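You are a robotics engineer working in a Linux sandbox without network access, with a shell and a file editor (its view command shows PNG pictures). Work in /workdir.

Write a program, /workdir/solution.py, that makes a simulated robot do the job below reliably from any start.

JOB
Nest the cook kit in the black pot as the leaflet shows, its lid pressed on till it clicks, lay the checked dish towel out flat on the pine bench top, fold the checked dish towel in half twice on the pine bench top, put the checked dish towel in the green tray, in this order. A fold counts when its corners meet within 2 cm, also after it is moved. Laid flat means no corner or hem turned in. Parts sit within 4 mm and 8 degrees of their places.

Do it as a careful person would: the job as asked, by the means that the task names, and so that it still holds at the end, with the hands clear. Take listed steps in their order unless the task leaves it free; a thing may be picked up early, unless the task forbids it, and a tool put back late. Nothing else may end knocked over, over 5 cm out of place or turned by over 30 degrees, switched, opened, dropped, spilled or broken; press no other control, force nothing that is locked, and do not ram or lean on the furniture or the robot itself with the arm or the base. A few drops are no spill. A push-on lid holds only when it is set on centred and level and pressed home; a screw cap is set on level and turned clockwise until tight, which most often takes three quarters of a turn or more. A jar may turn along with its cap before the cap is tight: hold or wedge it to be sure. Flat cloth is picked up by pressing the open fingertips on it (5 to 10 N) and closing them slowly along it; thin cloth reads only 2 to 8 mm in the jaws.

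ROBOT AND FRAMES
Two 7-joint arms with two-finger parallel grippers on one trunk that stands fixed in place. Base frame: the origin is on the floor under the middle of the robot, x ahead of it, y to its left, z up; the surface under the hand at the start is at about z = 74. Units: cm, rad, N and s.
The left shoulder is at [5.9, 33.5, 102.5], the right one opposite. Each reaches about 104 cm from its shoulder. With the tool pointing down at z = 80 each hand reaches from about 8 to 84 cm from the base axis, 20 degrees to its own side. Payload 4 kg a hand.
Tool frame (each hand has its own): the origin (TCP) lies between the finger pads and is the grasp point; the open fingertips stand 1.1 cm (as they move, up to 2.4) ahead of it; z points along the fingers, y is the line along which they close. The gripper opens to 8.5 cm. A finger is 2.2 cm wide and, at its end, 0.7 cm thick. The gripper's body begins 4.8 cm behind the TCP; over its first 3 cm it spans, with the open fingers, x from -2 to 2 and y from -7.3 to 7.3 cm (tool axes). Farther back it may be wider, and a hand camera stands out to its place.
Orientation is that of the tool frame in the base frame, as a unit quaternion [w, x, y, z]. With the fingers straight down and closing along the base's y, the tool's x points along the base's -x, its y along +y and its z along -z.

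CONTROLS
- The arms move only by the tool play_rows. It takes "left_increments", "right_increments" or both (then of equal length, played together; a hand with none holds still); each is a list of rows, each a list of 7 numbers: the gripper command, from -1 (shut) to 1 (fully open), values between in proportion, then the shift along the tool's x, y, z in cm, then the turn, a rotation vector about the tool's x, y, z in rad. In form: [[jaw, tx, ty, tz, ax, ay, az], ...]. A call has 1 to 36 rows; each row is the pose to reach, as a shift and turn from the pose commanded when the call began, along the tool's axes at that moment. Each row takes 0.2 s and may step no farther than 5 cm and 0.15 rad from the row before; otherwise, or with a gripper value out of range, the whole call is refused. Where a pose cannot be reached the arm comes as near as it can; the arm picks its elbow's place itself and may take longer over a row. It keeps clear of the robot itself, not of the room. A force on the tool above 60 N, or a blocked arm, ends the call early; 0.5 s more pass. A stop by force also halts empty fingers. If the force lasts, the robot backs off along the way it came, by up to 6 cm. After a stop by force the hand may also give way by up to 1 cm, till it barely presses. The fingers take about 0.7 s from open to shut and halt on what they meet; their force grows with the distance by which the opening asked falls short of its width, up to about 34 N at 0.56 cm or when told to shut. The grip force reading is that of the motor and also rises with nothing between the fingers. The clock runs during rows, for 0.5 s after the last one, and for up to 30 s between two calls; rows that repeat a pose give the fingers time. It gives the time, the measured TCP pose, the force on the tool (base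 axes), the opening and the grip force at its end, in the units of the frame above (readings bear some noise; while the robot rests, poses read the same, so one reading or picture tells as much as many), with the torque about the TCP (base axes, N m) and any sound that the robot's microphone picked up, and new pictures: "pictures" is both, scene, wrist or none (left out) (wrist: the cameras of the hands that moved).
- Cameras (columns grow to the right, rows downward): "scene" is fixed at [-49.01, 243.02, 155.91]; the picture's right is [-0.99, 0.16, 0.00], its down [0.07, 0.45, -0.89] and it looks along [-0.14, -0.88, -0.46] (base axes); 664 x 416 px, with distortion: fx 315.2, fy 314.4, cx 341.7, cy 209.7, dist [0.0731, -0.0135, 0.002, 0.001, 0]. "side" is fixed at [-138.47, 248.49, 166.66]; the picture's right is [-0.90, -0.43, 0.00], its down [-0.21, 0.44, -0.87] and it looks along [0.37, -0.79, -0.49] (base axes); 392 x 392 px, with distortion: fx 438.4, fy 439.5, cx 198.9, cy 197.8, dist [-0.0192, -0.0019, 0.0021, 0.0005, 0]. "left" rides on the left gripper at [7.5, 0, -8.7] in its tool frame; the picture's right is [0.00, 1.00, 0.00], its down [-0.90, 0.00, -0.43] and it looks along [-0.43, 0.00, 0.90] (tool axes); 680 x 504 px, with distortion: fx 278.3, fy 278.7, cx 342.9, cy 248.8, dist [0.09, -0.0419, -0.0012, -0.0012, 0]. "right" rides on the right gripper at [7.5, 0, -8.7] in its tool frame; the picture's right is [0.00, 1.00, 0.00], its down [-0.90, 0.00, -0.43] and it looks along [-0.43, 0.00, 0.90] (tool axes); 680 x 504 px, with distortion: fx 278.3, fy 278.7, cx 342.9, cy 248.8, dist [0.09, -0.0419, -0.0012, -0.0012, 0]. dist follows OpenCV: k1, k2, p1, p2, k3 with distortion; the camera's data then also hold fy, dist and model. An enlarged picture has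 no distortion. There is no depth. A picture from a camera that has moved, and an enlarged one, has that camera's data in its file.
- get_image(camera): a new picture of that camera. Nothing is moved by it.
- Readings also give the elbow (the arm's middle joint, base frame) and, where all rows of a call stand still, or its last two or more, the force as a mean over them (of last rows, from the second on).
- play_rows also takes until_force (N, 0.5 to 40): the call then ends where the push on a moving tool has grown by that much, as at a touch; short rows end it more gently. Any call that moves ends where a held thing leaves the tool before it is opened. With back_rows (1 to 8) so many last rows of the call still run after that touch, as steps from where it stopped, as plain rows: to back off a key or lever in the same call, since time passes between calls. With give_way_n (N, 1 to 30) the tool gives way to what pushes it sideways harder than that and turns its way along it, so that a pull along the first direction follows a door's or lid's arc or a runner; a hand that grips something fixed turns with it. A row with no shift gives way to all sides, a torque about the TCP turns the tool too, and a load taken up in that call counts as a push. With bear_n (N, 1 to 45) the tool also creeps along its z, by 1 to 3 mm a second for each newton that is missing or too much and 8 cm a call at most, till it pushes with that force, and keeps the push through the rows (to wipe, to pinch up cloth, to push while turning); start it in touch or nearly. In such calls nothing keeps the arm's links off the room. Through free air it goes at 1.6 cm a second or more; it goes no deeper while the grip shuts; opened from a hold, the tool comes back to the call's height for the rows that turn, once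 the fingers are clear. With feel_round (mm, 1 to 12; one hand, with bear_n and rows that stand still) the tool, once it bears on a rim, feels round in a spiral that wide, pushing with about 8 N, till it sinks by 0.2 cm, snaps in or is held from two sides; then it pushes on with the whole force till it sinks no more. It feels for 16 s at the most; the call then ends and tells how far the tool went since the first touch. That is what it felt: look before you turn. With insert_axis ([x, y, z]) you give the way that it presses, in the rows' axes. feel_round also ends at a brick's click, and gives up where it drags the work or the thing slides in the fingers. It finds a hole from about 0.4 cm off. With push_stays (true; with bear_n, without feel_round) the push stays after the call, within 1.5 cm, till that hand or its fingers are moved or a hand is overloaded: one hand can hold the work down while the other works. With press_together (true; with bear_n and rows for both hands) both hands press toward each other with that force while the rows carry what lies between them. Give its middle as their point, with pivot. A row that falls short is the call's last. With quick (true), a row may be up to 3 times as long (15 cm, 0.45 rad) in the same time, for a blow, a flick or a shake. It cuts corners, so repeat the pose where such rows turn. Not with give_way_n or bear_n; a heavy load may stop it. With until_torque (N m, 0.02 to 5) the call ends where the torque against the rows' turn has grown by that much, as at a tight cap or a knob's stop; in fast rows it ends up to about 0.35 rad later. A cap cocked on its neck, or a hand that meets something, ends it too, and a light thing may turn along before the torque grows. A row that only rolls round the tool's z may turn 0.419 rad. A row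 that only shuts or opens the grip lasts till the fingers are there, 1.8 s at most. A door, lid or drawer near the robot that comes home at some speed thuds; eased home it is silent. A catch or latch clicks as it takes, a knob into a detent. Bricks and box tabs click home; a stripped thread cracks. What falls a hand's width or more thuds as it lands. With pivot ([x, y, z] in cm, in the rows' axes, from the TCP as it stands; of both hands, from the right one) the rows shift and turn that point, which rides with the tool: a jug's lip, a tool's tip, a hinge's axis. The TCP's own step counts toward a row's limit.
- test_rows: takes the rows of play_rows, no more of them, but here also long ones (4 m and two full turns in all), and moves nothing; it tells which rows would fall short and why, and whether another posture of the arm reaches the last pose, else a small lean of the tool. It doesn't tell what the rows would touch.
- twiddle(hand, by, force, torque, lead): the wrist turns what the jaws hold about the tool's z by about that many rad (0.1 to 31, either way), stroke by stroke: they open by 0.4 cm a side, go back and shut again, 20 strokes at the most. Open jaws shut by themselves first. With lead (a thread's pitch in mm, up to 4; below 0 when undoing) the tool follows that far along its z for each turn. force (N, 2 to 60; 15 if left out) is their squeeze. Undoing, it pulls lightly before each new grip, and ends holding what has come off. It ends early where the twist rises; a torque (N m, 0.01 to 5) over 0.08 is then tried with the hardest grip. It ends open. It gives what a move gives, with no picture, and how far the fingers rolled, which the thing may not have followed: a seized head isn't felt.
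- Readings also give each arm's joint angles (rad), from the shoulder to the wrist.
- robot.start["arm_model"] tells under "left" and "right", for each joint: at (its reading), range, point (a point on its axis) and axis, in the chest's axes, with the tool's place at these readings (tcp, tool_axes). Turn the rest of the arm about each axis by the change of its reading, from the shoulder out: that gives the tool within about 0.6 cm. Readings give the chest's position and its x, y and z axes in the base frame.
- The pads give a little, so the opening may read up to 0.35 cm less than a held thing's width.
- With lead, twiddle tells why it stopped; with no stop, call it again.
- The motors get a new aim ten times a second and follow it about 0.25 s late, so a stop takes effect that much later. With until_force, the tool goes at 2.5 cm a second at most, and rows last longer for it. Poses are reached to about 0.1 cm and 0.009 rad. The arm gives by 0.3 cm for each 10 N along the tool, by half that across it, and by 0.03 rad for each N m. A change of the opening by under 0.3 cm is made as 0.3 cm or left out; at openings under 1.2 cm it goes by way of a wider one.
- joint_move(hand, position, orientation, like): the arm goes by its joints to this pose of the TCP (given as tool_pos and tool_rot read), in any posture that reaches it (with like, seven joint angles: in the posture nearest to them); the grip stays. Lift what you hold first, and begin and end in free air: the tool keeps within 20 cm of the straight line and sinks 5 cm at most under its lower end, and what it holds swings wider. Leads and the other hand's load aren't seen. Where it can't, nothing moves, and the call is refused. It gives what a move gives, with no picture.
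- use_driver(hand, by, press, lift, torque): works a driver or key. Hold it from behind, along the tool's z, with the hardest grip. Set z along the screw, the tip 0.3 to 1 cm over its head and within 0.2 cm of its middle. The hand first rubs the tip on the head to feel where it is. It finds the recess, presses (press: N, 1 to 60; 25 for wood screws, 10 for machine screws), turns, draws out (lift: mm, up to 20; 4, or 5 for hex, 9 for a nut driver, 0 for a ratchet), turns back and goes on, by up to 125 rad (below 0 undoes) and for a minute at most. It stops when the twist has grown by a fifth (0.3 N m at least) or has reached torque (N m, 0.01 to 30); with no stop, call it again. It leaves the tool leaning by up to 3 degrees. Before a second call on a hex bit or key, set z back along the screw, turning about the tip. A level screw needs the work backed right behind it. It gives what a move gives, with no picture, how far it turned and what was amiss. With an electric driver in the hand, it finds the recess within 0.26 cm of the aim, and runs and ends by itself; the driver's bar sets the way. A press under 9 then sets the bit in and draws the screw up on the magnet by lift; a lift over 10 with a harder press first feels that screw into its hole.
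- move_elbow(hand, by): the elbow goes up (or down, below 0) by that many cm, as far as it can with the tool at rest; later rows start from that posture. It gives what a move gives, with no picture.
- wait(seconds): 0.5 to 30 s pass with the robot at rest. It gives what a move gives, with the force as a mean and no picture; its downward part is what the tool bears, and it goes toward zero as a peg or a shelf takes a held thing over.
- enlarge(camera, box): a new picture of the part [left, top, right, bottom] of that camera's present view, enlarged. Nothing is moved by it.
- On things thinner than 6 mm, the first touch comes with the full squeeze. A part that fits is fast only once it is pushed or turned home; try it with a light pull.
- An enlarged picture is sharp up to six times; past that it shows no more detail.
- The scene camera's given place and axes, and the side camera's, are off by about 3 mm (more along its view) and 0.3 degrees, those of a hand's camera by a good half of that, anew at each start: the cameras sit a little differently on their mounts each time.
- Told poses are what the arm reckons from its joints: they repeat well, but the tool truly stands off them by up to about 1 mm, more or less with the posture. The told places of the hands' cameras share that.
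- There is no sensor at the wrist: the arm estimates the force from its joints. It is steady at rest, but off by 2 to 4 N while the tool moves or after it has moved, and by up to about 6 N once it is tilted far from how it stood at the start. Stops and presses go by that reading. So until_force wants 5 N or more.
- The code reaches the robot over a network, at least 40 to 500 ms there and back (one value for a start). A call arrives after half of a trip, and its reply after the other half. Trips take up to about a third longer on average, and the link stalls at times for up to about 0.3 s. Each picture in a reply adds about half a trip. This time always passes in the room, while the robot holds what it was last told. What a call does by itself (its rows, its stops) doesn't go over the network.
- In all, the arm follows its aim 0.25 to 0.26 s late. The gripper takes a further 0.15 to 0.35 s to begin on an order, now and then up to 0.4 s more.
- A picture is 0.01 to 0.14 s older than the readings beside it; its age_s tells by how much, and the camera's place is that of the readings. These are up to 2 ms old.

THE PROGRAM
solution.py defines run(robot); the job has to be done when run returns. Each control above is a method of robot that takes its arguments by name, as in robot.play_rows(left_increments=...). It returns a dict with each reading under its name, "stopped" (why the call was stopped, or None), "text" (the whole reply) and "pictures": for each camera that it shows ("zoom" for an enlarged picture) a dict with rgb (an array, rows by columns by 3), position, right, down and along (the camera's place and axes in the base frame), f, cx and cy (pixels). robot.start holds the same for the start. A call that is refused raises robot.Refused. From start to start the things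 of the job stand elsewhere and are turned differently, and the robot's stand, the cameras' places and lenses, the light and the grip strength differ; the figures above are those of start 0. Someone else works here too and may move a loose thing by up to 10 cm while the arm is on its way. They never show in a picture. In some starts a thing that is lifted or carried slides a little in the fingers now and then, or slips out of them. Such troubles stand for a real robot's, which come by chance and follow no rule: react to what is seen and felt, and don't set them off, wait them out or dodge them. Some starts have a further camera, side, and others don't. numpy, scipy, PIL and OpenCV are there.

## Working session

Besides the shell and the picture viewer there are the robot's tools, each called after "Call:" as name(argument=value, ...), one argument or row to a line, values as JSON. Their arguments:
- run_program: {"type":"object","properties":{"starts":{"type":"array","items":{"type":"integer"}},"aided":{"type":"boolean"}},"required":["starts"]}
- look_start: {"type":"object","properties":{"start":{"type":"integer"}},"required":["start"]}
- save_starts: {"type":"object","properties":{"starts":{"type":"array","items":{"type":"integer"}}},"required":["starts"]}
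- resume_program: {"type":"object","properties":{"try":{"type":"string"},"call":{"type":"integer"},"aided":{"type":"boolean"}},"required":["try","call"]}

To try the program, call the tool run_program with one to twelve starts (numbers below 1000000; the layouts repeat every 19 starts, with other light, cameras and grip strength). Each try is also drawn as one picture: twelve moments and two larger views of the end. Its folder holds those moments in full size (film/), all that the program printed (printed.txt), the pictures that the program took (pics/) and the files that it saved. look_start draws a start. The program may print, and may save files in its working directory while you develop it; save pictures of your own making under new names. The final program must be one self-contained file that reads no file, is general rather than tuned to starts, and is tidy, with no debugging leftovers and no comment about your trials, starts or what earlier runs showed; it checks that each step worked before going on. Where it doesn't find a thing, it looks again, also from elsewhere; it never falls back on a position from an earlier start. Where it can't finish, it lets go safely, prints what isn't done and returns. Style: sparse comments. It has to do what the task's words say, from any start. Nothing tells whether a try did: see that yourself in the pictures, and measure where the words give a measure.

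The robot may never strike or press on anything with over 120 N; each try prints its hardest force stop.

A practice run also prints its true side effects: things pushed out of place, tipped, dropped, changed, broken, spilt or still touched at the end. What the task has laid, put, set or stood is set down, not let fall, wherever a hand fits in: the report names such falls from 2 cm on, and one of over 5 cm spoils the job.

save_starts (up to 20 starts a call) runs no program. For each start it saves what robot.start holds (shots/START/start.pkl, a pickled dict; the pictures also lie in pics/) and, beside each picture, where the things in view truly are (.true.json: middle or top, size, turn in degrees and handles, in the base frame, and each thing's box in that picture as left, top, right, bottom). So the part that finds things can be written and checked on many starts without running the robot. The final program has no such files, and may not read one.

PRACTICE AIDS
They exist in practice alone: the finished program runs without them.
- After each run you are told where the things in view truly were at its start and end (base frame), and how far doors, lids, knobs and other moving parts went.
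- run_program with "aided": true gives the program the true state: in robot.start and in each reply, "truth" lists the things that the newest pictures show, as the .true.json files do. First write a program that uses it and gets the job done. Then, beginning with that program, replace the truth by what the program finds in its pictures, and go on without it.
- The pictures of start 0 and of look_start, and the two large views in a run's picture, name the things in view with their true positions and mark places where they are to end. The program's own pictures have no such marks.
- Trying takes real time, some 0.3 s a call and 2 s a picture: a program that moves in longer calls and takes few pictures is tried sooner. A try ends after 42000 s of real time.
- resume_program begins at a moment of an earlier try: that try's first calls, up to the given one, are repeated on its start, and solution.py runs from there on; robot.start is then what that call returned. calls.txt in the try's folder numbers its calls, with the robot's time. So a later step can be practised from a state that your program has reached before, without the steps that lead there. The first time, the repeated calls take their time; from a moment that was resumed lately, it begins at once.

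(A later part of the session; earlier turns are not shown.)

```bash
cd /workdir; python3 -c "
import json,glob,pickle
for s in range(19):
    th={}
    for f in glob.glob(f'shots/{s}/pics/*.true.json'):
        for t in json.load(open(f))['things']: th[t['name']]=t
    d=pickle.load(open(f'shots/{s}/start.pkl','rb'))
    print('--- start',s, d['left_tool_pos'], d['right_tool_pos'], d['chest position'], list(d['pictures']), d['pictures']['left']['f'], d['pictures']['left']['rgb'].shape)
    for n,t in sorted(th.items()):
        print('   ',n,{k:v for k,v in t.items() if k not in('name','box','corners','tilt')})
" > all_truth.txt; head -c 29000 all_truth.txt
```

```text
--- start 0 [50.46, 20.14, 100.96] [50.28, -20.64, 102.23] [0.01, -0.0, 102.47] ['scene', 'right', 'left', 'side'] 278.3 (504, 680, 3)
    billy lid {'centre': [29.2, 8.0, 76.3], 'size': [10.4, 10.4, 2.8], 'yaw': -14.0, 'foot_top_z': [74.9, 77.7]}
    black billy pot {'centre': [52.3, 8.8, 78.8], 'size': [10.0, 10.0, 7.8], 'yaw': -90.0, 'foot_top_z': [74.9, 82.7]}
    brass dish {'centre': [31.0, 20.2, 75.9], 'size': [7.7, 7.7, 2.0], 'yaw': 76.0, 'foot_top_z': [74.9, 76.9]}
    camp tray {'top': [40.0, -56.0, 74.4], 'size': [28.4, 28.4], 'yaw': -93.0}
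    checked dish towel {'centre': [44.8, -21.9, 76.7], 'top_z': 82.7, 'own_corners': [[47.0, -34.4, 74.1], [41.2, -24.8, 74.1], [51.6, -10.4, 74.1], [45.3, -27.0, 80.6]], 'lies_open': 0.15}
    cook kit board {'centre': [42.5, 16.0, 75.0], 'size': [28.0, 33.0, 2.1], 'yaw': -90.0, 'foot_top_z': [74.0, 76.1]}
    cook kit leaflet {'centre': [90.4, -24.8, 87.3], 'size': [42.0, 19.3, 26.5], 'yaw': -90.0, 'foot_top_z': [74.0, 100.5]}
    orange flame cover {'centre': [41.3, 7.5, 76.7], 'size': [6.5, 6.5, 3.6], 'yaw': -90.0, 'foot_top_z': [74.9, 78.5]}
    pine bench top {'top': [61.5, -20.5, 74.0], 'size': [121.0, 79.0], 'yaw': 90.0}
    purple can stove {'centre': [41.5, 24.5, 77.2], 'size': [5.8, 5.8, 4.5], 'yaw': -90.0, 'foot_top_z': [74.9, 79.4]}
    white fuel measure {'centre': [42.2, 14.9, 75.7], 'size': [2.8, 2.8, 1.6], 'yaw': 149.0, 'foot_top_z': [74.9, 76.5]}
    windscreen ring {'centre': [52.5, 23.5, 77.7], 'size': [9.3, 9.3, 5.6], 'yaw': -90.0, 'foot_top_z': [74.9, 80.5]}
--- start 1 [48.43, 24.63, 100.91] [51.49, -17.41, 103.61] [-0.01, 0.02, 102.47] ['scene', 'right', 'left', 'side'] 278.3 (504, 680, 3)
    billy lid {'centre': [34.9, 14.5, 76.3], 'size': [10.4, 10.4, 2.8], 'yaw': 75.0, 'foot_top_z': [74.9, 77.7]}
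    black billy pot {'centre': [57.3, 13.8, 78.8], 'size': [10.0, 10.0, 7.8], 'yaw': -90.0, 'foot_top_z': [74.9, 82.7]}
    brass dish {'centre': [34.9, 32.8, 75.9], 'size': [7.7, 7.7, 2.0], 'yaw': -20.0, 'foot_top_z': [74.9, 76.9]}
    camp tray {'top': [47.2, -41.7, 74.4], 'size': [28.4, 28.4], 'yaw': -77.0}
    checked dish towel {'centre': [60.3, -8.7, 76.5], 'top_z': 82.4, 'own_corners': [[59.9, -23.6, 74.1], [56.1, -12.4, 74.1], [66.7, 2.9, 74.1], [69.9, -8.1, 74.1]], 'lies_open': 0.18}
    cook kit board {'centre': [47.5, 21.0, 75.0], 'size': [28.0, 33.0, 2.1], 'yaw': -90.0, 'foot_top_z': [74.0, 76.1]}
    green tray {'centre': [47.2, -41.7, 75.5], 'size': [29.0, 29.0, 3.0], 'yaw': -77.0, 'foot_top_z': [74.0, 77.0]}
    orange flame cover {'centre': [46.3, 12.5, 76.7], 'size': [6.5, 6.5, 3.6], 'yaw': -90.0, 'foot_top_z': [74.9, 78.5]}
    pine bench top {'top': [66.5, -15.5, 74.0], 'size': [121.0, 79.0], 'yaw': 90.0}
    purple can stove {'centre': [45.6, 30.7, 77.2], 'size': [5.8, 5.8, 4.5], 'yaw': 144.0, 'foot_top_z': [74.9, 79.4]}
    white fuel measure {'centre': [48.4, 20.1, 75.7], 'size': [2.8, 2.8, 1.6], 'yaw': -54.0, 'foot_top_z': [74.9, 76.5]}
    windscreen ring {'centre': [57.5, 28.5, 77.7], 'size': [9.3, 9.3, 5.6], 'yaw': -90.0, 'foot_top_z': [74.9, 80.5]}
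--- start 2 [50.32, 42.62, 103.53] [45.52, -6.54, 106.55] [-0.01, -0.02, 102.5] ['scene', 'right', 'left', 'side'] 278.3 (504, 680, 3)
    billy lid {'centre': [38.7, 18.7, 76.3], 'size': [10.4, 10.4, 2.8], 'yaw': -70.0, 'foot_top_z': [74.9, 77.7]}
    black billy pot {'centre': [62.3, 18.8, 78.8], 'size': [10.0, 10.0, 7.8], 'yaw': -90.0, 'foot_top_z': [74.9, 82.7]}
    brass dish {'centre': [39.5, 33.6, 75.9], 'size': [7.7, 7.7, 2.0], 'yaw': -15.0, 'foot_top_z': [74.9, 76.9]}
    camp tray {'top': [49.7, -48.4, 74.4], 'size': [28.4, 28.4], 'yaw': -88.0}
    checked dish towel {'centre': [64.3, -3.9, 76.7], 'top_z': 81.6, 'own_corners': [[66.1, -17.5, 74.1], [61.7, -7.4, 74.1], [70.6, 8.5, 74.1], [61.5, -8.9, 80.5]], 'lies_open': 0.15}
    cook kit board {'centre': [52.5, 26.0, 75.0], 'size': [28.0, 33.0, 2.1], 'yaw': -90.0, 'foot_top_z': [74.0, 76.1]}
    orange flame cover {'centre': [51.3, 17.5, 76.7], 'size': [6.5, 6.5, 3.6], 'yaw': -90.0, 'foot_top_z': [74.9, 78.5]}
    pine bench top {'top': [71.5, -10.5, 74.0], 'size': [121.0, 79.0], 'yaw': 90.0}
    purple can stove {'centre': [49.2, 33.9, 77.2], 'size': [5.8, 5.8, 4.5], 'yaw': -1.0, 'foot_top_z': [74.9, 79.4]}
    white fuel measure {'centre': [50.5, 26.2, 75.7], 'size': [2.8, 2.8, 1.6], 'yaw': -90.0, 'foot_top_z': [74.9, 76.5]}
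    windscreen ring {'centre': [62.1, 37.1, 77.7], 'size': [9.3, 9.3, 5.6], 'yaw': 12.0, 'foot_top_z': [74.9, 80.5]}
--- start 3 [44.62, 43.99, 108.72] [37.51, -2.96, 104.82] [-0.01, -0.01, 102.49] ['scene', 'right', 'left', 'side'] 278.3 (504, 680, 3)
    billy lid {'centre': [31.3, 25.0, 76.3], 'size': [10.4, 10.4, 2.8], 'yaw': -90.0, 'foot_top_z': [74.9, 77.7]}
    black billy pot {'centre': [52.3, 23.8, 78.8], 'size': [10.0, 10.0, 7.8], 'yaw': -90.0, 'foot_top_z': [74.9, 82.7]}
    brass dish {'centre': [31.9, 36.5, 75.9], 'size': [7.7, 7.7, 2.0], 'yaw': 25.0, 'foot_top_z': [74.9, 76.9]}
    camp tray {'top': [41.5, -42.3, 74.4], 'size': [28.4, 28.4], 'yaw': -98.0}
    checked dish towel {'centre': [49.6, -0.3, 76.9], 'top_z': 83.1, 'own_corners': [[50.0, -13.5, 74.1], [46.1, -2.9, 74.1], [57.1, 9.3, 74.1], [47.3, -5.7, 80.5]], 'lies_open': 0.15}
    cook kit board {'centre': [42.5, 31.0, 75.0], 'size': [28.0, 33.0, 2.1], 'yaw': -90.0, 'foot_top_z': [74.0, 76.1]}
    orange flame cover {'centre': [41.3, 22.5, 76.7], 'size': [6.5, 6.5, 3.6], 'yaw': -90.0, 'foot_top_z': [74.9, 78.5]}
    pine bench top {'top': [61.5, -5.5, 74.0], 'size': [121.0, 79.0], 'yaw': 90.0}
    purple can stove {'centre': [41.5, 39.5, 77.2], 'size': [5.8, 5.8, 4.5], 'yaw': -90.0, 'foot_top_z': [74.9, 79.4]}
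    white fuel measure {'centre': [41.5, 33.3, 75.7], 'size': [2.8, 2.8, 1.6], 'yaw': -104.0, 'foot_top_z': [74.9, 76.5]}
    windscreen ring {'centre': [52.5, 42.3, 77.7], 'size': [9.3, 9.3, 5.6], 'yaw': -74.0, 'foot_top_z': [74.9, 80.5]}
--- start 4 [46.83, 27.78, 108.47] [43.59, -14.6, 109.62] [-0.0, 0.01, 102.48] ['scene', 'right', 'left', 'side'] 278.3 (504, 680, 3)
    billy lid {'centre': [36.3, 10.0, 76.3], 'size': [10.4, 10.4, 2.8], 'yaw': -90.0, 'foot_top_z': [74.9, 77.7]}
    black billy pot {'centre': [57.3, 8.8, 78.8], 'size': [10.0, 10.0, 7.8], 'yaw': -90.0, 'foot_top_z': [74.9, 82.7]}
    brass dish {'centre': [33.0, 25.8, 75.9], 'size': [7.7, 7.7, 2.0], 'yaw': -19.0, 'foot_top_z': [74.9, 76.9]}
    camp tray {'top': [48.4, -55.3, 74.4], 'size': [28.4, 28.4], 'yaw': -91.0}
    checked dish towel {'centre': [53.0, -13.7, 76.3], 'top_z': 80.7, 'own_corners': [[53.5, -26.6, 74.1], [48.2, -18.0, 74.1], [60.7, -5.3, 74.1], [63.2, -14.0, 74.7]], 'lies_open': 0.17}
    cook kit board {'centre': [47.5, 16.0, 75.0], 'size': [28.0, 33.0, 2.1], 'yaw': -90.0, 'foot_top_z': [74.0, 76.1]}
    orange flame cover {'centre': [46.3, 7.5, 76.7], 'size': [6.5, 6.5, 3.6], 'yaw': -90.0, 'foot_top_z': [74.9, 78.5]}
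    pine bench top {'top': [66.5, -20.5, 74.0], 'size': [121.0, 79.0], 'yaw': 90.0}
    purple can stove {'centre': [46.5, 24.5, 77.2], 'size': [5.8, 5.8, 4.5], 'yaw': -90.0, 'foot_top_z': [74.9, 79.4]}
    white fuel measure {'centre': [46.9, 17.6, 75.7], 'size': [2.8, 2.8, 1.6], 'yaw': 73.0, 'foot_top_z': [74.9, 76.5]}
    windscreen ring {'centre': [56.3, 25.7, 77.7], 'size': [9.3, 9.3, 5.6], 'yaw': -166.0, 'foot_top_z': [74.9, 80.5]}
--- start 5 [46.8, 27.56, 109.46] [52.11, -15.41, 103.89] [0.0, 0.01, 102.49] ['scene', 'right', 'left', 'side'] 278.3 (504, 680, 3)
    billy lid {'centre': [31.3, 15.0, 76.3], 'size': [10.4, 10.4, 2.8], 'yaw': -90.0, 'foot_top_z': [74.9, 77.7]}
    black billy pot {'centre': [52.3, 13.8, 78.8], 'size': [10.0, 10.0, 7.8], 'yaw': -90.0, 'foot_top_z': [74.9, 82.7]}
    brass dish {'centre': [27.6, 26.5, 75.9], 'size': [7.7, 7.7, 2.0], 'yaw': 163.0, 'foot_top_z': [74.9, 76.9]}
    camp tray {'top': [41.6, -48.5, 74.4], 'size': [28.4, 28.4], 'yaw': -73.0}
    checked dish towel {'centre': [56.9, -13.4, 76.3], 'top_z': 81.1, 'own_corners': [[56.5, -27.1, 74.1], [52.6, -17.2, 74.1], [62.1, 0.4, 74.1], [63.4, -16.8, 74.6]], 'lies_open': 0.19}
    cook kit board {'centre': [42.5, 21.0, 75.0], 'size': [28.0, 33.0, 2.1], 'yaw': -90.0, 'foot_top_z': [74.0, 76.1]}
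    cook kit leaflet {'centre': [88.2, -20.6, 87.3], 'size': [42.0, 19.3, 26.5], 'yaw': -81.0, 'foot_top_z': [74.0, 100.5]}
    orange flame cover {'centre': [41.3, 12.5, 76.7], 'size': [6.5, 6.5, 3.6], 'yaw': -90.0, 'foot_top_z': [74.9, 78.5]}
    pine bench top {'top': [61.5, -15.5, 74.0], 'size': [121.0, 79.0], 'yaw': 90.0}
    purple can stove {'centre': [41.5, 29.5, 77.2], 'size': [5.8, 5.8, 4.5], 'yaw': -90.0, 'foot_top_z': [74.9, 79.4]}
    white fuel measure {'centre': [40.5, 21.2, 75.7], 'size': [2.8, 2.8, 1.6], 'yaw': -90.0, 'foot_top_z': [74.9, 76.5]}
    windscreen ring {'centre': [51.1, 27.0, 77.7], 'size': [9.3, 9.3, 5.6], 'yaw': -4.0, 'foot_top_z': [74.9, 80.5]}
--- start 6 [50.62, 19.83, 104.81] [44.7, -10.9, 109.88] [-0.0, -0.01, 102.47] ['scene', 'right', 'left', 'side'] 278.3 (504, 680, 3)
    billy lid {'centre': [31.3, 10.0, 76.3], 'size': [10.4, 10.4, 2.8], 'yaw': -90.0, 'foot_top_z': [74.9, 77.7]}
    black billy pot {'centre': [52.3, 8.8, 78.8], 'size': [10.0, 10.0, 7.8], 'yaw': -90.0, 'foot_top_z': [74.9, 82.7]}
    brass dish {'centre': [29.2, 27.1, 75.9], 'size': [7.7, 7.7, 2.0], 'yaw': 143.0, 'foot_top_z': [74.9, 76.9]}
    camp tray {'top': [43.7, -54.5, 74.4], 'size': [28.4, 28.4], 'yaw': -82.0}
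    checked dish towel {'centre': [52.2, -15.7, 76.6], 'top_z': 82.4, 'own_corners': [[53.8, -29.5, 74.1], [48.5, -17.7, 74.1], [58.5, -6.3, 74.1], [48.2, -20.0, 77.8]], 'lies_open': 0.16}
    cook kit board {'centre': [42.5, 16.0, 75.0], 'size': [28.0, 33.0, 2.1], 'yaw': -90.0, 'foot_top_z': [74.0, 76.1]}
    orange flame cover {'centre': [41.3, 7.5, 76.7], 'size': [6.5, 6.5, 3.6], 'yaw': -90.0, 'foot_top_z': [74.9, 78.5]}
    pine bench top {'top': [61.5, -20.5, 74.0], 'size': [121.0, 79.0], 'yaw': 90.0}
    purple can stove {'centre': [41.5, 24.5, 77.2], 'size': [5.8, 5.8, 4.5], 'yaw': -90.0, 'foot_top_z': [74.9, 79.4]}
    white fuel measure {'centre': [40.5, 16.2, 75.7], 'size': [2.8, 2.8, 1.6], 'yaw': -90.0, 'foot_top_z': [74.9, 76.5]}
    windscreen ring {'centre': [52.2, 21.5, 77.7], 'size': [9.3, 9.3, 5.6], 'yaw': -166.0, 'foot_top_z': [74.9, 80.5]}
--- start 7 [47.65, 26.1, 102.81] [44.34, -12.18, 110.34] [-0.01, -0.01, 102.48] ['scene', 'right', 'left', 'side'] 278.3 (504, 680, 3)
    billy lid {'centre': [36.3, 10.0, 76.3], 'size': [10.4, 10.4, 2.8], 'yaw': -90.0, 'foot_top_z': [74.9, 77.7]}
    black billy pot {'centre': [57.3, 8.8, 78.8], 'size': [10.0, 10.0, 7.8], 'yaw': -90.0, 'foot_top_z': [74.9, 82.7]}
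    brass dish {'centre': [32.7, 22.3, 75.9], 'size': [7.7, 7.7, 2.0], 'yaw': -146.0, 'foot_top_z': [74.9, 76.9]}
    camp tray {'top': [46.7, -57.7, 74.4], 'size': [28.4, 28.4], 'yaw': -91.0}
    checked dish towel {'centre': [57.9, -19.1, 76.8], 'top_z': 83.8, 'own_corners': [[60.9, -33.4, 74.1], [54.5, -24.3, 74.1], [62.0, -7.5, 74.1], [57.9, -24.0, 81.0]], 'lies_open': 0.16}
    cook kit board {'centre': [47.5, 16.0, 75.0], 'size': [28.0, 33.0, 2.1], 'yaw': -90.0, 'foot_top_z': [74.0, 76.1]}
    orange flame cover {'centre': [46.3, 7.5, 76.7], 'size': [6.5, 6.5, 3.6], 'yaw': -90.0, 'foot_top_z': [74.9, 78.5]}
    pine bench top {'top': [66.5, -20.5, 74.0], 'size': [121.0, 79.0], 'yaw': 90.0}
    purple can stove {'centre': [47.5, 27.5, 77.2], 'size': [5.8, 5.8, 4.5], 'yaw': -131.0, 'foot_top_z': [74.9, 79.4]}
    white fuel measure {'centre': [46.7, 13.9, 75.7], 'size': [2.8, 2.8, 1.6], 'yaw': 114.0, 'foot_top_z': [74.9, 76.5]}
    windscreen ring {'centre': [58.7, 28.0, 77.7], 'size': [9.3, 9.3, 5.6], 'yaw': 85.0, 'foot_top_z': [74.9, 80.5]}
--- start 8 [43.83, 38.59, 109.83] [37.38, -4.27, 105.85] [-0.0, -0.01, 102.48] ['scene', 'right', 'left', 'side'] 278.3 (504, 680, 3)
    billy lid {'centre': [31.3, 25.0, 76.3], 'size': [10.4, 10.4, 2.8], 'yaw': -90.0, 'foot_top_z': [74.9, 77.7]}
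    black billy pot {'centre': [52.3, 23.8, 78.8], 'size': [10.0, 10.0, 7.8], 'yaw': -90.0, 'foot_top_z': [74.9, 82.7]}
    brass dish {'centre': [29.6, 42.7, 75.9], 'size': [7.7, 7.7, 2.0], 'yaw': -130.0, 'foot_top_z': [74.9, 76.9]}
    camp tray {'top': [41.8, -34.6, 74.4], 'size': [28.4, 28.4], 'yaw': -89.0}
    checked dish towel {'centre': [47.9, -3.9, 76.2], 'top_z': 83.2, 'own_corners': [[52.5, -16.9, 74.1], [45.5, -7.9, 74.1], [49.6, 10.6, 74.1], [56.9, -3.3, 74.3]], 'lies_open': 0.19}
    cook kit board {'centre': [42.5, 31.0, 75.0], 'size': [28.0, 33.0, 2.1], 'yaw': -90.0, 'foot_top_z': [74.0, 76.1]}
    green tray {'centre': [41.8, -34.6, 75.5], 'size': [29.0, 29.0, 3.0], 'yaw': -89.0, 'foot_top_z': [74.0, 77.0]}
    orange flame cover {'centre': [41.3, 22.5, 76.7], 'size': [6.5, 6.5, 3.6], 'yaw': -90.0, 'foot_top_z': [74.9, 78.5]}
    pine bench top {'top': [61.5, -5.5, 74.0], 'size': [121.0, 79.0], 'yaw': 90.0}
    purple can stove {'centre': [41.0, 42.3, 77.2], 'size': [5.8, 5.8, 4.5], 'yaw': 83.0, 'foot_top_z': [74.9, 79.4]}
    white fuel measure {'centre': [43.9, 29.9, 75.7], 'size': [2.8, 2.8, 1.6], 'yaw': 157.0, 'foot_top_z': [74.9, 76.5]}
    windscreen ring {'centre': [52.5, 38.5, 77.7], 'size': [9.3, 9.3, 5.6], 'yaw': -90.0, 'foot_top_z': [74.9, 80.5]}
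--- start 9 [44.48, 31.3, 106.75] [44.51, -11.66, 105.63] [-0.01, -0.0, 102.48] ['scene', 'right', 'left', 'side'] 278.3 (504, 680, 3)
    billy lid {'centre': [28.4, 15.3, 76.3], 'size': [10.4, 10.4, 2.8], 'yaw': -2.0, 'foot_top_z': [74.9, 77.7]}
    black billy pot {'centre': [52.3, 13.8, 78.8], 'size': [10.0, 10.0, 7.8], 'yaw': -90.0, 'foot_top_z': [74.9, 82.7]}
    brass dish {'centre': [29.1, 32.1, 75.9], 'size': [7.7, 7.7, 2.0], 'yaw': 140.0, 'foot_top_z': [74.9, 76.9]}
    camp tray {'top': [43.2, -50.5, 74.4], 'size': [28.4, 28.4], 'yaw': -96.0}
    checked dish towel {'centre': [47.8, -8.7, 76.6], 'top_z': 81.0, 'own_corners': [[48.2, -21.5, 74.1], [44.4, -10.7, 74.1], [55.0, 0.8, 74.1], [49.8, -12.1, 80.6]], 'lies_open': 0.15}
    cook kit board {'centre': [42.5, 21.0, 75.0], 'size': [28.0, 33.0, 2.1], 'yaw': -90.0, 'foot_top_z': [74.0, 76.1]}
    orange flame cover {'centre': [41.3, 12.5, 76.7], 'size': [6.5, 6.5, 3.6], 'yaw': -90.0, 'foot_top_z': [74.9, 78.5]}
    pine bench top {'top': [61.5, -15.5, 74.0], 'size': [121.0, 79.0], 'yaw': 90.0}
    purple can stove {'centre': [41.5, 29.5, 77.2], 'size': [5.8, 5.8, 4.5], 'yaw': -90.0, 'foot_top_z': [74.9, 79.4]}
    white fuel measure {'centre': [37.2, 20.4, 75.7], 'size': [2.8, 2.8, 1.6], 'yaw': 167.0, 'foot_top_z': [74.9, 76.5]}
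    windscreen ring {'centre': [52.5, 28.5, 77.7], 'size': [9.3, 9.3, 5.6], 'yaw': -90.0, 'foot_top_z': [74.9, 80.5]}
--- start 10 [42.54, 17.57, 109.43] [49.57, -22.34, 105.44] [-0.0, -0.01, 102.47] ['scene', 'right', 'left', 'side'] 278.3 (504, 680, 3)
    billy lid {'centre': [41.3, 10.0, 76.3], 'size': [10.4, 10.4, 2.8], 'yaw': -90.0, 'foot_top_z': [74.9, 77.7]}
    black billy pot {'centre': [62.3, 8.8, 78.8], 'size': [10.0, 10.0, 7.8], 'yaw': -90.0, 'foot_top_z': [74.9, 82.7]}
    brass dish {'centre': [42.5, 22.7, 75.9], 'size': [7.7, 7.7, 2.0], 'yaw': 88.0, 'foot_top_z': [74.9, 76.9]}
    camp tray {'top': [52.7, -47.8, 74.4], 'size': [28.4, 28.4], 'yaw': -100.0}
    checked dish towel {'centre': [61.7, -18.7, 76.1], 'top_z': 80.8, 'own_corners': [[62.0, -32.3, 74.1], [56.5, -22.7, 74.1], [66.5, -8.5, 74.1], [73.3, -15.3, 74.2]], 'lies_open': 0.22}
    cook kit board {'centre': [52.5, 16.0, 75.0], 'size': [28.0, 33.0, 2.1], 'yaw': -90.0, 'foot_top_z': [74.0, 76.1]}
    green tray {'centre': [52.7, -47.8, 75.5], 'size': [29.0, 29.0, 3.0], 'yaw': -100.0, 'foot_top_z': [74.0, 77.0]}
    orange flame cover {'centre': [51.8, 9.2, 76.7], 'size': [6.5, 6.5, 3.6], 'yaw': 11.0, 'foot_top_z': [74.9, 78.5]}
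    pine bench top {'top': [71.5, -20.5, 74.0], 'size': [121.0, 79.0], 'yaw': 90.0}
    purple can stove {'centre': [51.5, 24.5, 77.2], 'size': [5.8, 5.8, 4.5], 'yaw': -90.0, 'foot_top_z': [74.9, 79.4]}
    white fuel measure {'centre': [50.5, 16.2, 75.7], 'size': [2.8, 2.8, 1.6], 'yaw': -90.0, 'foot_top_z': [74.9, 76.5]}
    windscreen ring {'centre': [62.5, 23.5, 77.7], 'size': [9.3, 9.3, 5.6], 'yaw': -90.0, 'foot_top_z': [74.9, 80.5]}
--- start 11 [49.74, 38.19, 110.27] [52.87, -12.66, 102.11] [0.01, -0.01, 102.48] ['scene', 'right', 'left', 'side'] 278.3 (504, 680, 3)
    billy lid {'centre': [31.4, 13.4, 76.3], 'size': [10.4, 10.4, 2.8], 'yaw': -90.0, 'foot_top_z': [74.9, 77.7]}
    black billy pot {'centre': [52.3, 13.8, 78.8], 'size': [10.0, 10.0, 7.8], 'yaw': -90.0, 'foot_top_z': [74.9, 82.7]}
    brass dish {'centre': [29.2, 30.9, 75.9], 'size': [7.7, 7.7, 2.0], 'yaw': 162.0, 'foot_top_z': [74.9, 76.9]}
    camp tray {'top': [40.3, -44.9, 74.4], 'size': [28.4, 28.4], 'yaw': -87.0}
    checked dish towel {'centre': [52.0, -10.5, 76.6], 'top_z': 81.4, 'own_corners': [[53.3, -22.8, 74.1], [48.1, -13.0, 74.1], [60.4, 0.7, 74.1], [57.6, -11.8, 75.6]], 'lies_open': 0.15}
    cook kit board {'centre': [42.5, 21.0, 75.0], 'size': [28.0, 33.0, 2.1], 'yaw': -90.0, 'foot_top_z': [74.0, 76.1]}
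    cook kit leaflet {'centre': [88.2, -16.5, 87.3], 'size': [42.0, 19.3, 26.5], 'yaw': -93.0, 'foot_top_z': [74.0, 100.5]}
    green tray {'centre': [40.3, -44.9, 75.5], 'size': [29.0, 29.0, 3.0], 'yaw': -87.0, 'foot_top_z': [74.0, 77.0]}
    orange flame cover {'centre': [41.3, 12.5, 76.7], 'size': [6.5, 6.5, 3.6], 'yaw': -90.0, 'foot_top_z': [74.9, 78.5]}
    pine bench top {'top': [61.5, -15.5, 74.0], 'size': [121.0, 79.0], 'yaw': 90.0}
    purple can stove {'centre': [41.5, 29.5, 77.2], 'size': [5.8, 5.8, 4.5], 'yaw': -90.0, 'foot_top_z': [74.9, 79.4]}
    white fuel measure {'centre': [51.2, 22.9, 75.7], 'size': [2.8, 2.8, 1.6], 'yaw': -73.0, 'foot_top_z': [74.9, 76.5]}
    windscreen ring {'centre': [52.5, 32.8, 77.7], 'size': [9.3, 9.3, 5.6], 'yaw': 109.0, 'foot_top_z': [74.9, 80.5]}
--- start 12 [48.57, 39.46, 107.93] [45.33, -7.9, 105.55] [-0.01, -0.0, 102.47] ['scene', 'right', 'left', 'side'] 278.3 (504, 680, 3)
    billy lid {'centre': [34.4, 18.0, 76.3], 'size': [10.4, 10.4, 2.8], 'yaw': 55.0, 'foot_top_z': [74.9, 77.7]}
    black billy pot {'centre': [57.3, 18.8, 78.8], 'size': [10.0, 10.0, 7.8], 'yaw': -90.0, 'foot_top_z': [74.9, 82.7]}
    brass dish {'centre': [33.7, 35.8, 75.9], 'size': [7.7, 7.7, 2.0], 'yaw': 102.0, 'foot_top_z': [74.9, 76.9]}
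    camp tray {'top': [45.4, -42.5, 74.4], 'size': [28.4, 28.4], 'yaw': -94.0}
    checked dish towel {'centre': [53.3, -5.2, 76.7], 'top_z': 82.4, 'own_corners': [[54.0, -18.7, 74.1], [49.6, -7.8, 74.1], [60.1, 7.1, 74.1], [54.9, -12.3, 80.7]], 'lies_open': 0.16}
    cook kit board {'centre': [47.5, 26.0, 75.0], 'size': [28.0, 33.0, 2.1], 'yaw': -90.0, 'foot_top_z': [74.0, 76.1]}
    orange flame cover {'centre': [46.3, 17.5, 76.7], 'size': [6.5, 6.5, 3.6], 'yaw': -90.0, 'foot_top_z': [74.9, 78.5]}
    pine bench top {'top': [66.5, -10.5, 74.0], 'size': [121.0, 79.0], 'yaw': 90.0}
    purple can stove {'centre': [44.7, 34.0, 77.2], 'size': [5.8, 5.8, 4.5], 'yaw': -94.0, 'foot_top_z': [74.9, 79.4]}
    white fuel measure {'centre': [45.5, 26.2, 75.7], 'size': [2.8, 2.8, 1.6], 'yaw': -90.0, 'foot_top_z': [74.9, 76.5]}
    windscreen ring {'centre': [55.5, 37.1, 77.7], 'size': [9.3, 9.3, 5.6], 'yaw': -174.0, 'foot_top_z': [74.9, 80.5]}
--- start 13 [45.71, 29.48, 102.32] [44.83, -10.2, 107.14] [0.01, -0.0, 102.49] ['scene', 'right', 'left', 'side'] 278.3 (504, 680, 3)
    billy lid {'centre': [30.8, 12.9, 76.3], 'size': [10.4, 10.4, 2.8], 'yaw': 93.0, 'foot_top_z': [74.9, 77.7]}
    black billy pot {'centre': [52.3, 13.8, 78.8], 'size': [10.0, 10.0, 7.8], 'yaw': -90.0, 'foot_top_z': [74.9, 82.7]}
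    brass dish {'centre': [26.6, 30.5, 75.9], 'size': [7.7, 7.7, 2.0], 'yaw': -48.0, 'foot_top_z': [74.9, 76.9]}
    camp tray {'top': [40.3, -46.8, 74.4], 'size': [28.4, 28.4], 'yaw': -95.0}
    checked dish towel {'centre': [51.6, -13.9, 76.4], 'top_z': 80.9, 'own_corners': [[53.5, -25.6, 74.1], [47.8, -17.7, 74.1], [56.8, -3.5, 74.1], [55.4, -19.3, 78.4]], 'lies_open': 0.18}
    cook kit board {'centre': [42.5, 21.0, 75.0], 'size': [28.0, 33.0, 2.1], 'yaw': -90.0, 'foot_top_z': [74.0, 76.1]}
    orange flame cover {'centre': [41.3, 12.5, 76.7], 'size': [6.5, 6.5, 3.6], 'yaw': -90.0, 'foot_top_z': [74.9, 78.5]}
    pine bench top {'top': [61.5, -15.5, 74.0], 'size': [121.0, 79.0], 'yaw': 90.0}
    purple can stove {'centre': [39.3, 26.8, 77.2], 'size': [5.8, 5.8, 4.5], 'yaw': -108.0, 'foot_top_z': [74.9, 79.4]}
    white fuel measure {'centre': [44.2, 20.4, 75.7], 'size': [2.8, 2.8, 1.6], 'yaw': -86.0, 'foot_top_z': [74.9, 76.5]}
    windscreen ring {'centre': [52.5, 28.5, 77.7], 'size': [9.3, 9.3, 5.6], 'yaw': -90.0, 'foot_top_z': [74.9, 80.5]}
--- start 14 [55.21, 38.82, 100.77] [53.63, -8.92, 100.89] [0.01, -0.0, 102.5] ['scene', 'right', 'left', 'side'] 278.3 (504, 680, 3)
    billy lid {'centre': [28.4, 13.9, 76.3], 'size': [10.4, 10.4, 2.8], 'yaw': 154.0, 'foot_top_z': [74.9, 77.7]}
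    black billy pot {'centre': [52.3, 13.8, 78.8], 'size': [10.0, 10.0, 7.8], 'yaw': -90.0, 'foot_top_z': [74.9, 82.7]}
    brass dish {'centre': [31.5, 29.0, 75.9], 'size': [7.7, 7.7, 2.0], 'yaw': -90.0, 'foot_top_z': [74.9, 76.9]}
    camp tray {'top': [42.7, -43.9, 74.4], 'size': [28.4, 28.4], 'yaw': -104.0}
    checked dish towel {'centre': [53.2, -15.9, 76.5], 'top_z': 81.8, 'own_corners': [[55.1, -28.4, 74.1], [49.2, -21.3, 74.1], [59.3, -5.7, 74.1], [60.3, -20.3, 76.5]], 'lies_open': 0.15}
    cook kit board {'centre': [42.5, 21.0, 75.0], 'size': [28.0, 33.0, 2.1], 'yaw': -90.0, 'foot_top_z': [74.0, 76.1]}
    cook kit leaflet {'centre': [85.5, -15.3, 87.3], 'size': [42.0, 19.3, 26.5], 'yaw': -90.0, 'foot_top_z': [74.0, 100.5]}
    orange flame cover {'centre': [41.3, 12.5, 76.7], 'size': [6.5, 6.5, 3.6], 'yaw': -90.0, 'foot_top_z': [74.9, 78.5]}
    pine bench top {'top': [61.5, -15.5, 74.0], 'size': [121.0, 79.0], 'yaw': 90.0}
    purple can stove {'centre': [41.5, 29.5, 77.2], 'size': [5.8, 5.8, 4.5], 'yaw': -90.0, 'foot_top_z': [74.9, 79.4]}
    white fuel measure {'centre': [39.1, 21.4, 75.7], 'size': [2.8, 2.8, 1.6], 'yaw': 110.0, 'foot_top_z': [74.9, 76.5]}
    windscreen ring {'centre': [51.5, 25.9, 77.7], 'size': [9.3, 9.3, 5.6], 'yaw': 93.0, 'foot_top_z': [74.9, 80.5]}
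--- start 15 [50.13, 30.69, 105.91] [51.64, -16.91, 102.71] [0.01, -0.01, 102.48] ['scene', 'right', 'left', 'side'] 278.3 (504, 680, 3)
    billy lid {'centre': [31.3, 10.0, 76.3], 'size': [10.4, 10.4, 2.8], 'yaw': -90.0, 'foot_top_z': [74.9, 77.7]}
    black billy pot {'centre': [52.3, 8.8, 78.8], 'size': [10.0, 10.0, 7.8], 'yaw': -90.0, 'foot_top_z': [74.9, 82.7]}
    brass dish {'centre': [26.8, 24.1, 75.9], 'size': [7.7, 7.7, 2.0], 'yaw': 73.0, 'foot_top_z': [74.9, 76.9]}
    camp tray {'top': [42.0, -48.1, 74.4], 'size': [28.4, 28.4], 'yaw': -80.0}
    checked dish towel {'centre': [48.1, -12.0, 76.3], 'top_z': 80.7, 'own_corners': [[48.1, -25.3, 74.4], [43.9, -14.8, 74.1], [57.1, -3.4, 74.1], [52.9, -18.9, 74.2]], 'lies_open': 0.19}
    cook kit board {'centre': [42.5, 16.0, 75.0], 'size': [28.0, 33.0, 2.1], 'yaw': -90.0, 'foot_top_z': [74.0, 76.1]}
    cook kit leaflet {'centre': [90.2, -28.8, 87.3], 'size': [42.0, 19.3, 26.5], 'yaw': -93.0, 'foot_top_z': [74.0, 100.5]}
    green tray {'centre': [42.0, -48.1, 75.5], 'size': [29.0, 29.0, 3.0], 'yaw': -80.0, 'foot_top_z': [74.0, 77.0]}
    orange flame cover {'centre': [41.3, 7.5, 76.7], 'size': [6.5, 6.5, 3.6], 'yaw': -90.0, 'foot_top_z': [74.9, 78.5]}
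    pine bench top {'top': [61.5, -20.5, 74.0], 'size': [121.0, 79.0], 'yaw': 90.0}
    purple can stove {'centre': [40.4, 24.3, 77.2], 'size': [5.8, 5.8, 4.5], 'yaw': -15.0, 'foot_top_z': [74.9, 79.4]}
    white fuel measure {'centre': [44.4, 15.7, 75.7], 'size': [2.8, 2.8, 1.6], 'yaw': 4.0, 'foot_top_z': [74.9, 76.5]}
    windscreen ring {'centre': [53.2, 27.7, 77.7], 'size': [9.3, 9.3, 5.6], 'yaw': -176.0, 'foot_top_z': [74.9, 80.5]}
--- start 16 [44.64, 31.03, 110.22] [37.31, -5.06, 102.97] [-0.01, -0.0, 102.47] ['scene', 'right', 'left', 'side'] 278.3 (504, 680, 3)
    billy lid {'centre': [31.3, 15.0, 76.3], 'size': [10.4, 10.4, 2.8], 'yaw': -90.0, 'foot_top_z': [74.9, 77.7]}
    black billy pot {'centre': [52.3, 13.8, 78.8], 'size': [10.0, 10.0, 7.8], 'yaw': -90.0, 'foot_top_z': [74.9, 82.7]}
    brass dish {'centre': [31.8, 30.3, 75.9], 'size': [7.7, 7.7, 2.0], 'yaw': 138.0, 'foot_top_z': [74.9, 76.9]}
    camp tray {'top': [43.0, -43.5, 74.4], 'size': [28.4, 28.4], 'yaw': -80.0}
    checked dish towel {'centre': [53.6, -12.5, 76.1], 'top_z': 81.3, 'own_corners': [[55.5, -24.9, 74.1], [49.7, -18.3, 74.1], [57.5, -1.9, 74.1], [61.3, -15.0, 75.7]], 'lies_open': 0.19}
    cook kit board {'centre': [42.5, 21.0, 75.0], 'size': [28.0, 33.0, 2.1], 'yaw': -90.0, 'foot_top_z': [74.0, 76.1]}
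    orange flame cover {'centre': [41.3, 12.5, 76.7], 'size': [6.5, 6.5, 3.6], 'yaw': -90.0, 'foot_top_z': [74.9, 78.5]}
    pine bench top {'top': [61.5, -15.5, 74.0], 'size': [121.0, 79.0], 'yaw': 90.0}
    purple can stove {'centre': [43.7, 30.5, 77.2], 'size': [5.8, 5.8, 4.5], 'yaw': -90.0, 'foot_top_z': [74.9, 79.4]}
    white fuel measure {'centre': [40.5, 21.2, 75.7], 'size': [2.8, 2.8, 1.6], 'yaw': -90.0, 'foot_top_z': [74.9, 76.5]}
    windscreen ring {'centre': [52.5, 28.5, 77.7], 'size': [9.3, 9.3, 5.6], 'yaw': -90.0, 'foot_top_z': [74.9, 80.5]}
--- start 17 [51.88, 32.11, 105.88] [37.3, -4.98, 105.47] [-0.01, 0.01, 102.47] ['scene', 'right', 'left', 'side'] 278.3 (504, 680, 3)
    billy lid {'centre': [36.3, 20.0, 76.3], 'size': [10.4, 10.4, 2.8], 'yaw': -90.0, 'foot_top_z': [74.9, 77.7]}
    black billy pot {'centre': [57.3, 18.8, 78.8], 'size': [10.0, 10.0, 7.8], 'yaw': -90.0, 'foot_top_z': [74.9, 82.7]}
    brass dish {'centre': [35.9, 31.3, 75.9], 'size': [7.7, 7.7, 2.0], 'yaw': 14.0, 'foot_top_z': [74.9, 76.9]}
    camp tray {'top': [44.6, -40.5, 74.4], 'size': [28.4, 28.4], 'yaw': -91.0}
    checked dish towel {'centre': [52.1, -9.6, 76.3], 'top_z': 82.3, 'own_corners': [[54.0, -23.0, 74.1], [47.8, -13.0, 74.1], [58.4, 2.4, 74.1], [56.8, -14.5, 77.8]], 'lies_open': 0.18}
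    cook kit board {'centre': [47.5, 26.0, 75.0], 'size': [28.0, 33.0, 2.1], 'yaw': -90.0, 'foot_top_z': [74.0, 76.1]}
    orange flame cover {'centre': [46.3, 17.5, 76.7], 'size': [6.5, 6.5, 3.6], 'yaw': -90.0, 'foot_top_z': [74.9, 78.5]}
    pine bench top {'top': [66.5, -10.5, 74.0], 'size': [121.0, 79.0], 'yaw': 90.0}
    purple can stove {'centre': [46.5, 34.5, 77.2], 'size': [5.8, 5.8, 4.5], 'yaw': -90.0, 'foot_top_z': [74.9, 79.4]}
    white fuel measure {'centre': [43.6, 28.2, 75.7], 'size': [2.8, 2.8, 1.6], 'yaw': -100.0, 'foot_top_z': [74.9, 76.5]}
    windscreen ring {'centre': [56.1, 30.0, 77.7], 'size': [9.3, 9.3, 5.6], 'yaw': 177.0, 'foot_top_z': [74.9, 80.5]}
--- start 18 [43.92, 32.1, 110.93] [37.46, -3.51, 110.42] [0.01, 0.01, 102.48] ['scene', 'right', 'left', 'side'] 278.3 (504, 680, 3)
    billy lid {'centre': [27.4, 17.7, 76.3], 'size': [10.4, 10.4, 2.8], 'yaw': -96.0, 'foot_top_z': [74.9, 77.7]}
    black billy pot {'centre': [52.3, 18.8, 78.8], 'size': [10.0, 10.0, 7.8], 'yaw': -90.0, 'foot_top_z': [74.9, 82.7]}
    brass dish {'centre': [30.1, 36.0, 75.9], 'size': [7.7, 7.7, 2.0], 'yaw': 127.0, 'foot_top_z': [74.9, 76.9]}
    camp tray {'top': [42.2, -45.6, 74.4], 'size': [28.4, 28.4], 'yaw': -85.0}
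    checked dish towel {'centre': [52.7, -5.8, 76.5], 'top_z': 81.7, 'own_corners': [[53.0, -19.5, 74.1], [48.3, -8.9, 74.1], [60.0, 5.4, 74.1], [53.4, -9.5, 79.6]], 'lies_open': 0.17}
    cook kit board {'centre': [42.5, 26.0, 75.0], 'size': [28.0, 33.0, 2.1], 'yaw': -90.0, 'foot_top_z': [74.0, 76.1]}
    orange flame cover {'centre': [41.3, 17.5, 76.7], 'size': [6.5, 6.5, 3.6], 'yaw': -90.0, 'foot_top_z': [74.9, 78.5]}
    pine bench top {'top': [61.5, -10.5, 74.0], 'size': [121.0, 79.0], 'yaw': 90.0}
    purple can stove {'centre': [41.5, 34.5, 77.2], 'size': [5.8, 5.8, 4.5], 'yaw': -90.0, 'foot_top_z': [74.9, 79.4]}
    white fuel measure {'centre': [49.1, 27.2, 75.7], 'size': [2.8, 2.8, 1.6], 'yaw': -150.0, 'foot_top_z': [74.9, 76.5]}
    windscreen ring {'centre': [53.1, 37.2, 77.7], 'size': [9.3, 9.3, 5.6], 'yaw': -139.0, 'foot_top_z': [74.9, 80.5]}
```

```bash
cd /workdir; mkdir -p v; python3 -c "
import pickle,numpy as np,cv2
for k,rng in enumerate([range(0,6),range(6,12),range(12,19)]):
    rows=[]
    for s in rng:
        d=pickle.load(open(f'shots/{s}/start.pkl','rb'))
        im=np.hstack([cv2.resize(d['pictures'][c]['rgb'],(480,356),interpolation=cv2.INTER_AREA) for c in('right','left')])
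        cv2.putText(im,str(s),(5,25),0,0.9,(255,0,255),2)
        rows.append(im)
    if len(rows)%2: rows.append(rows[0]*0)
    im=np.vstack([np.hstack(rows[i:i+2]) for i in range(0,len(rows),2)])
    cv2.imwrite(f'v/m{k}.png',im[...,::-1])
"
```

```text
(no output)
```

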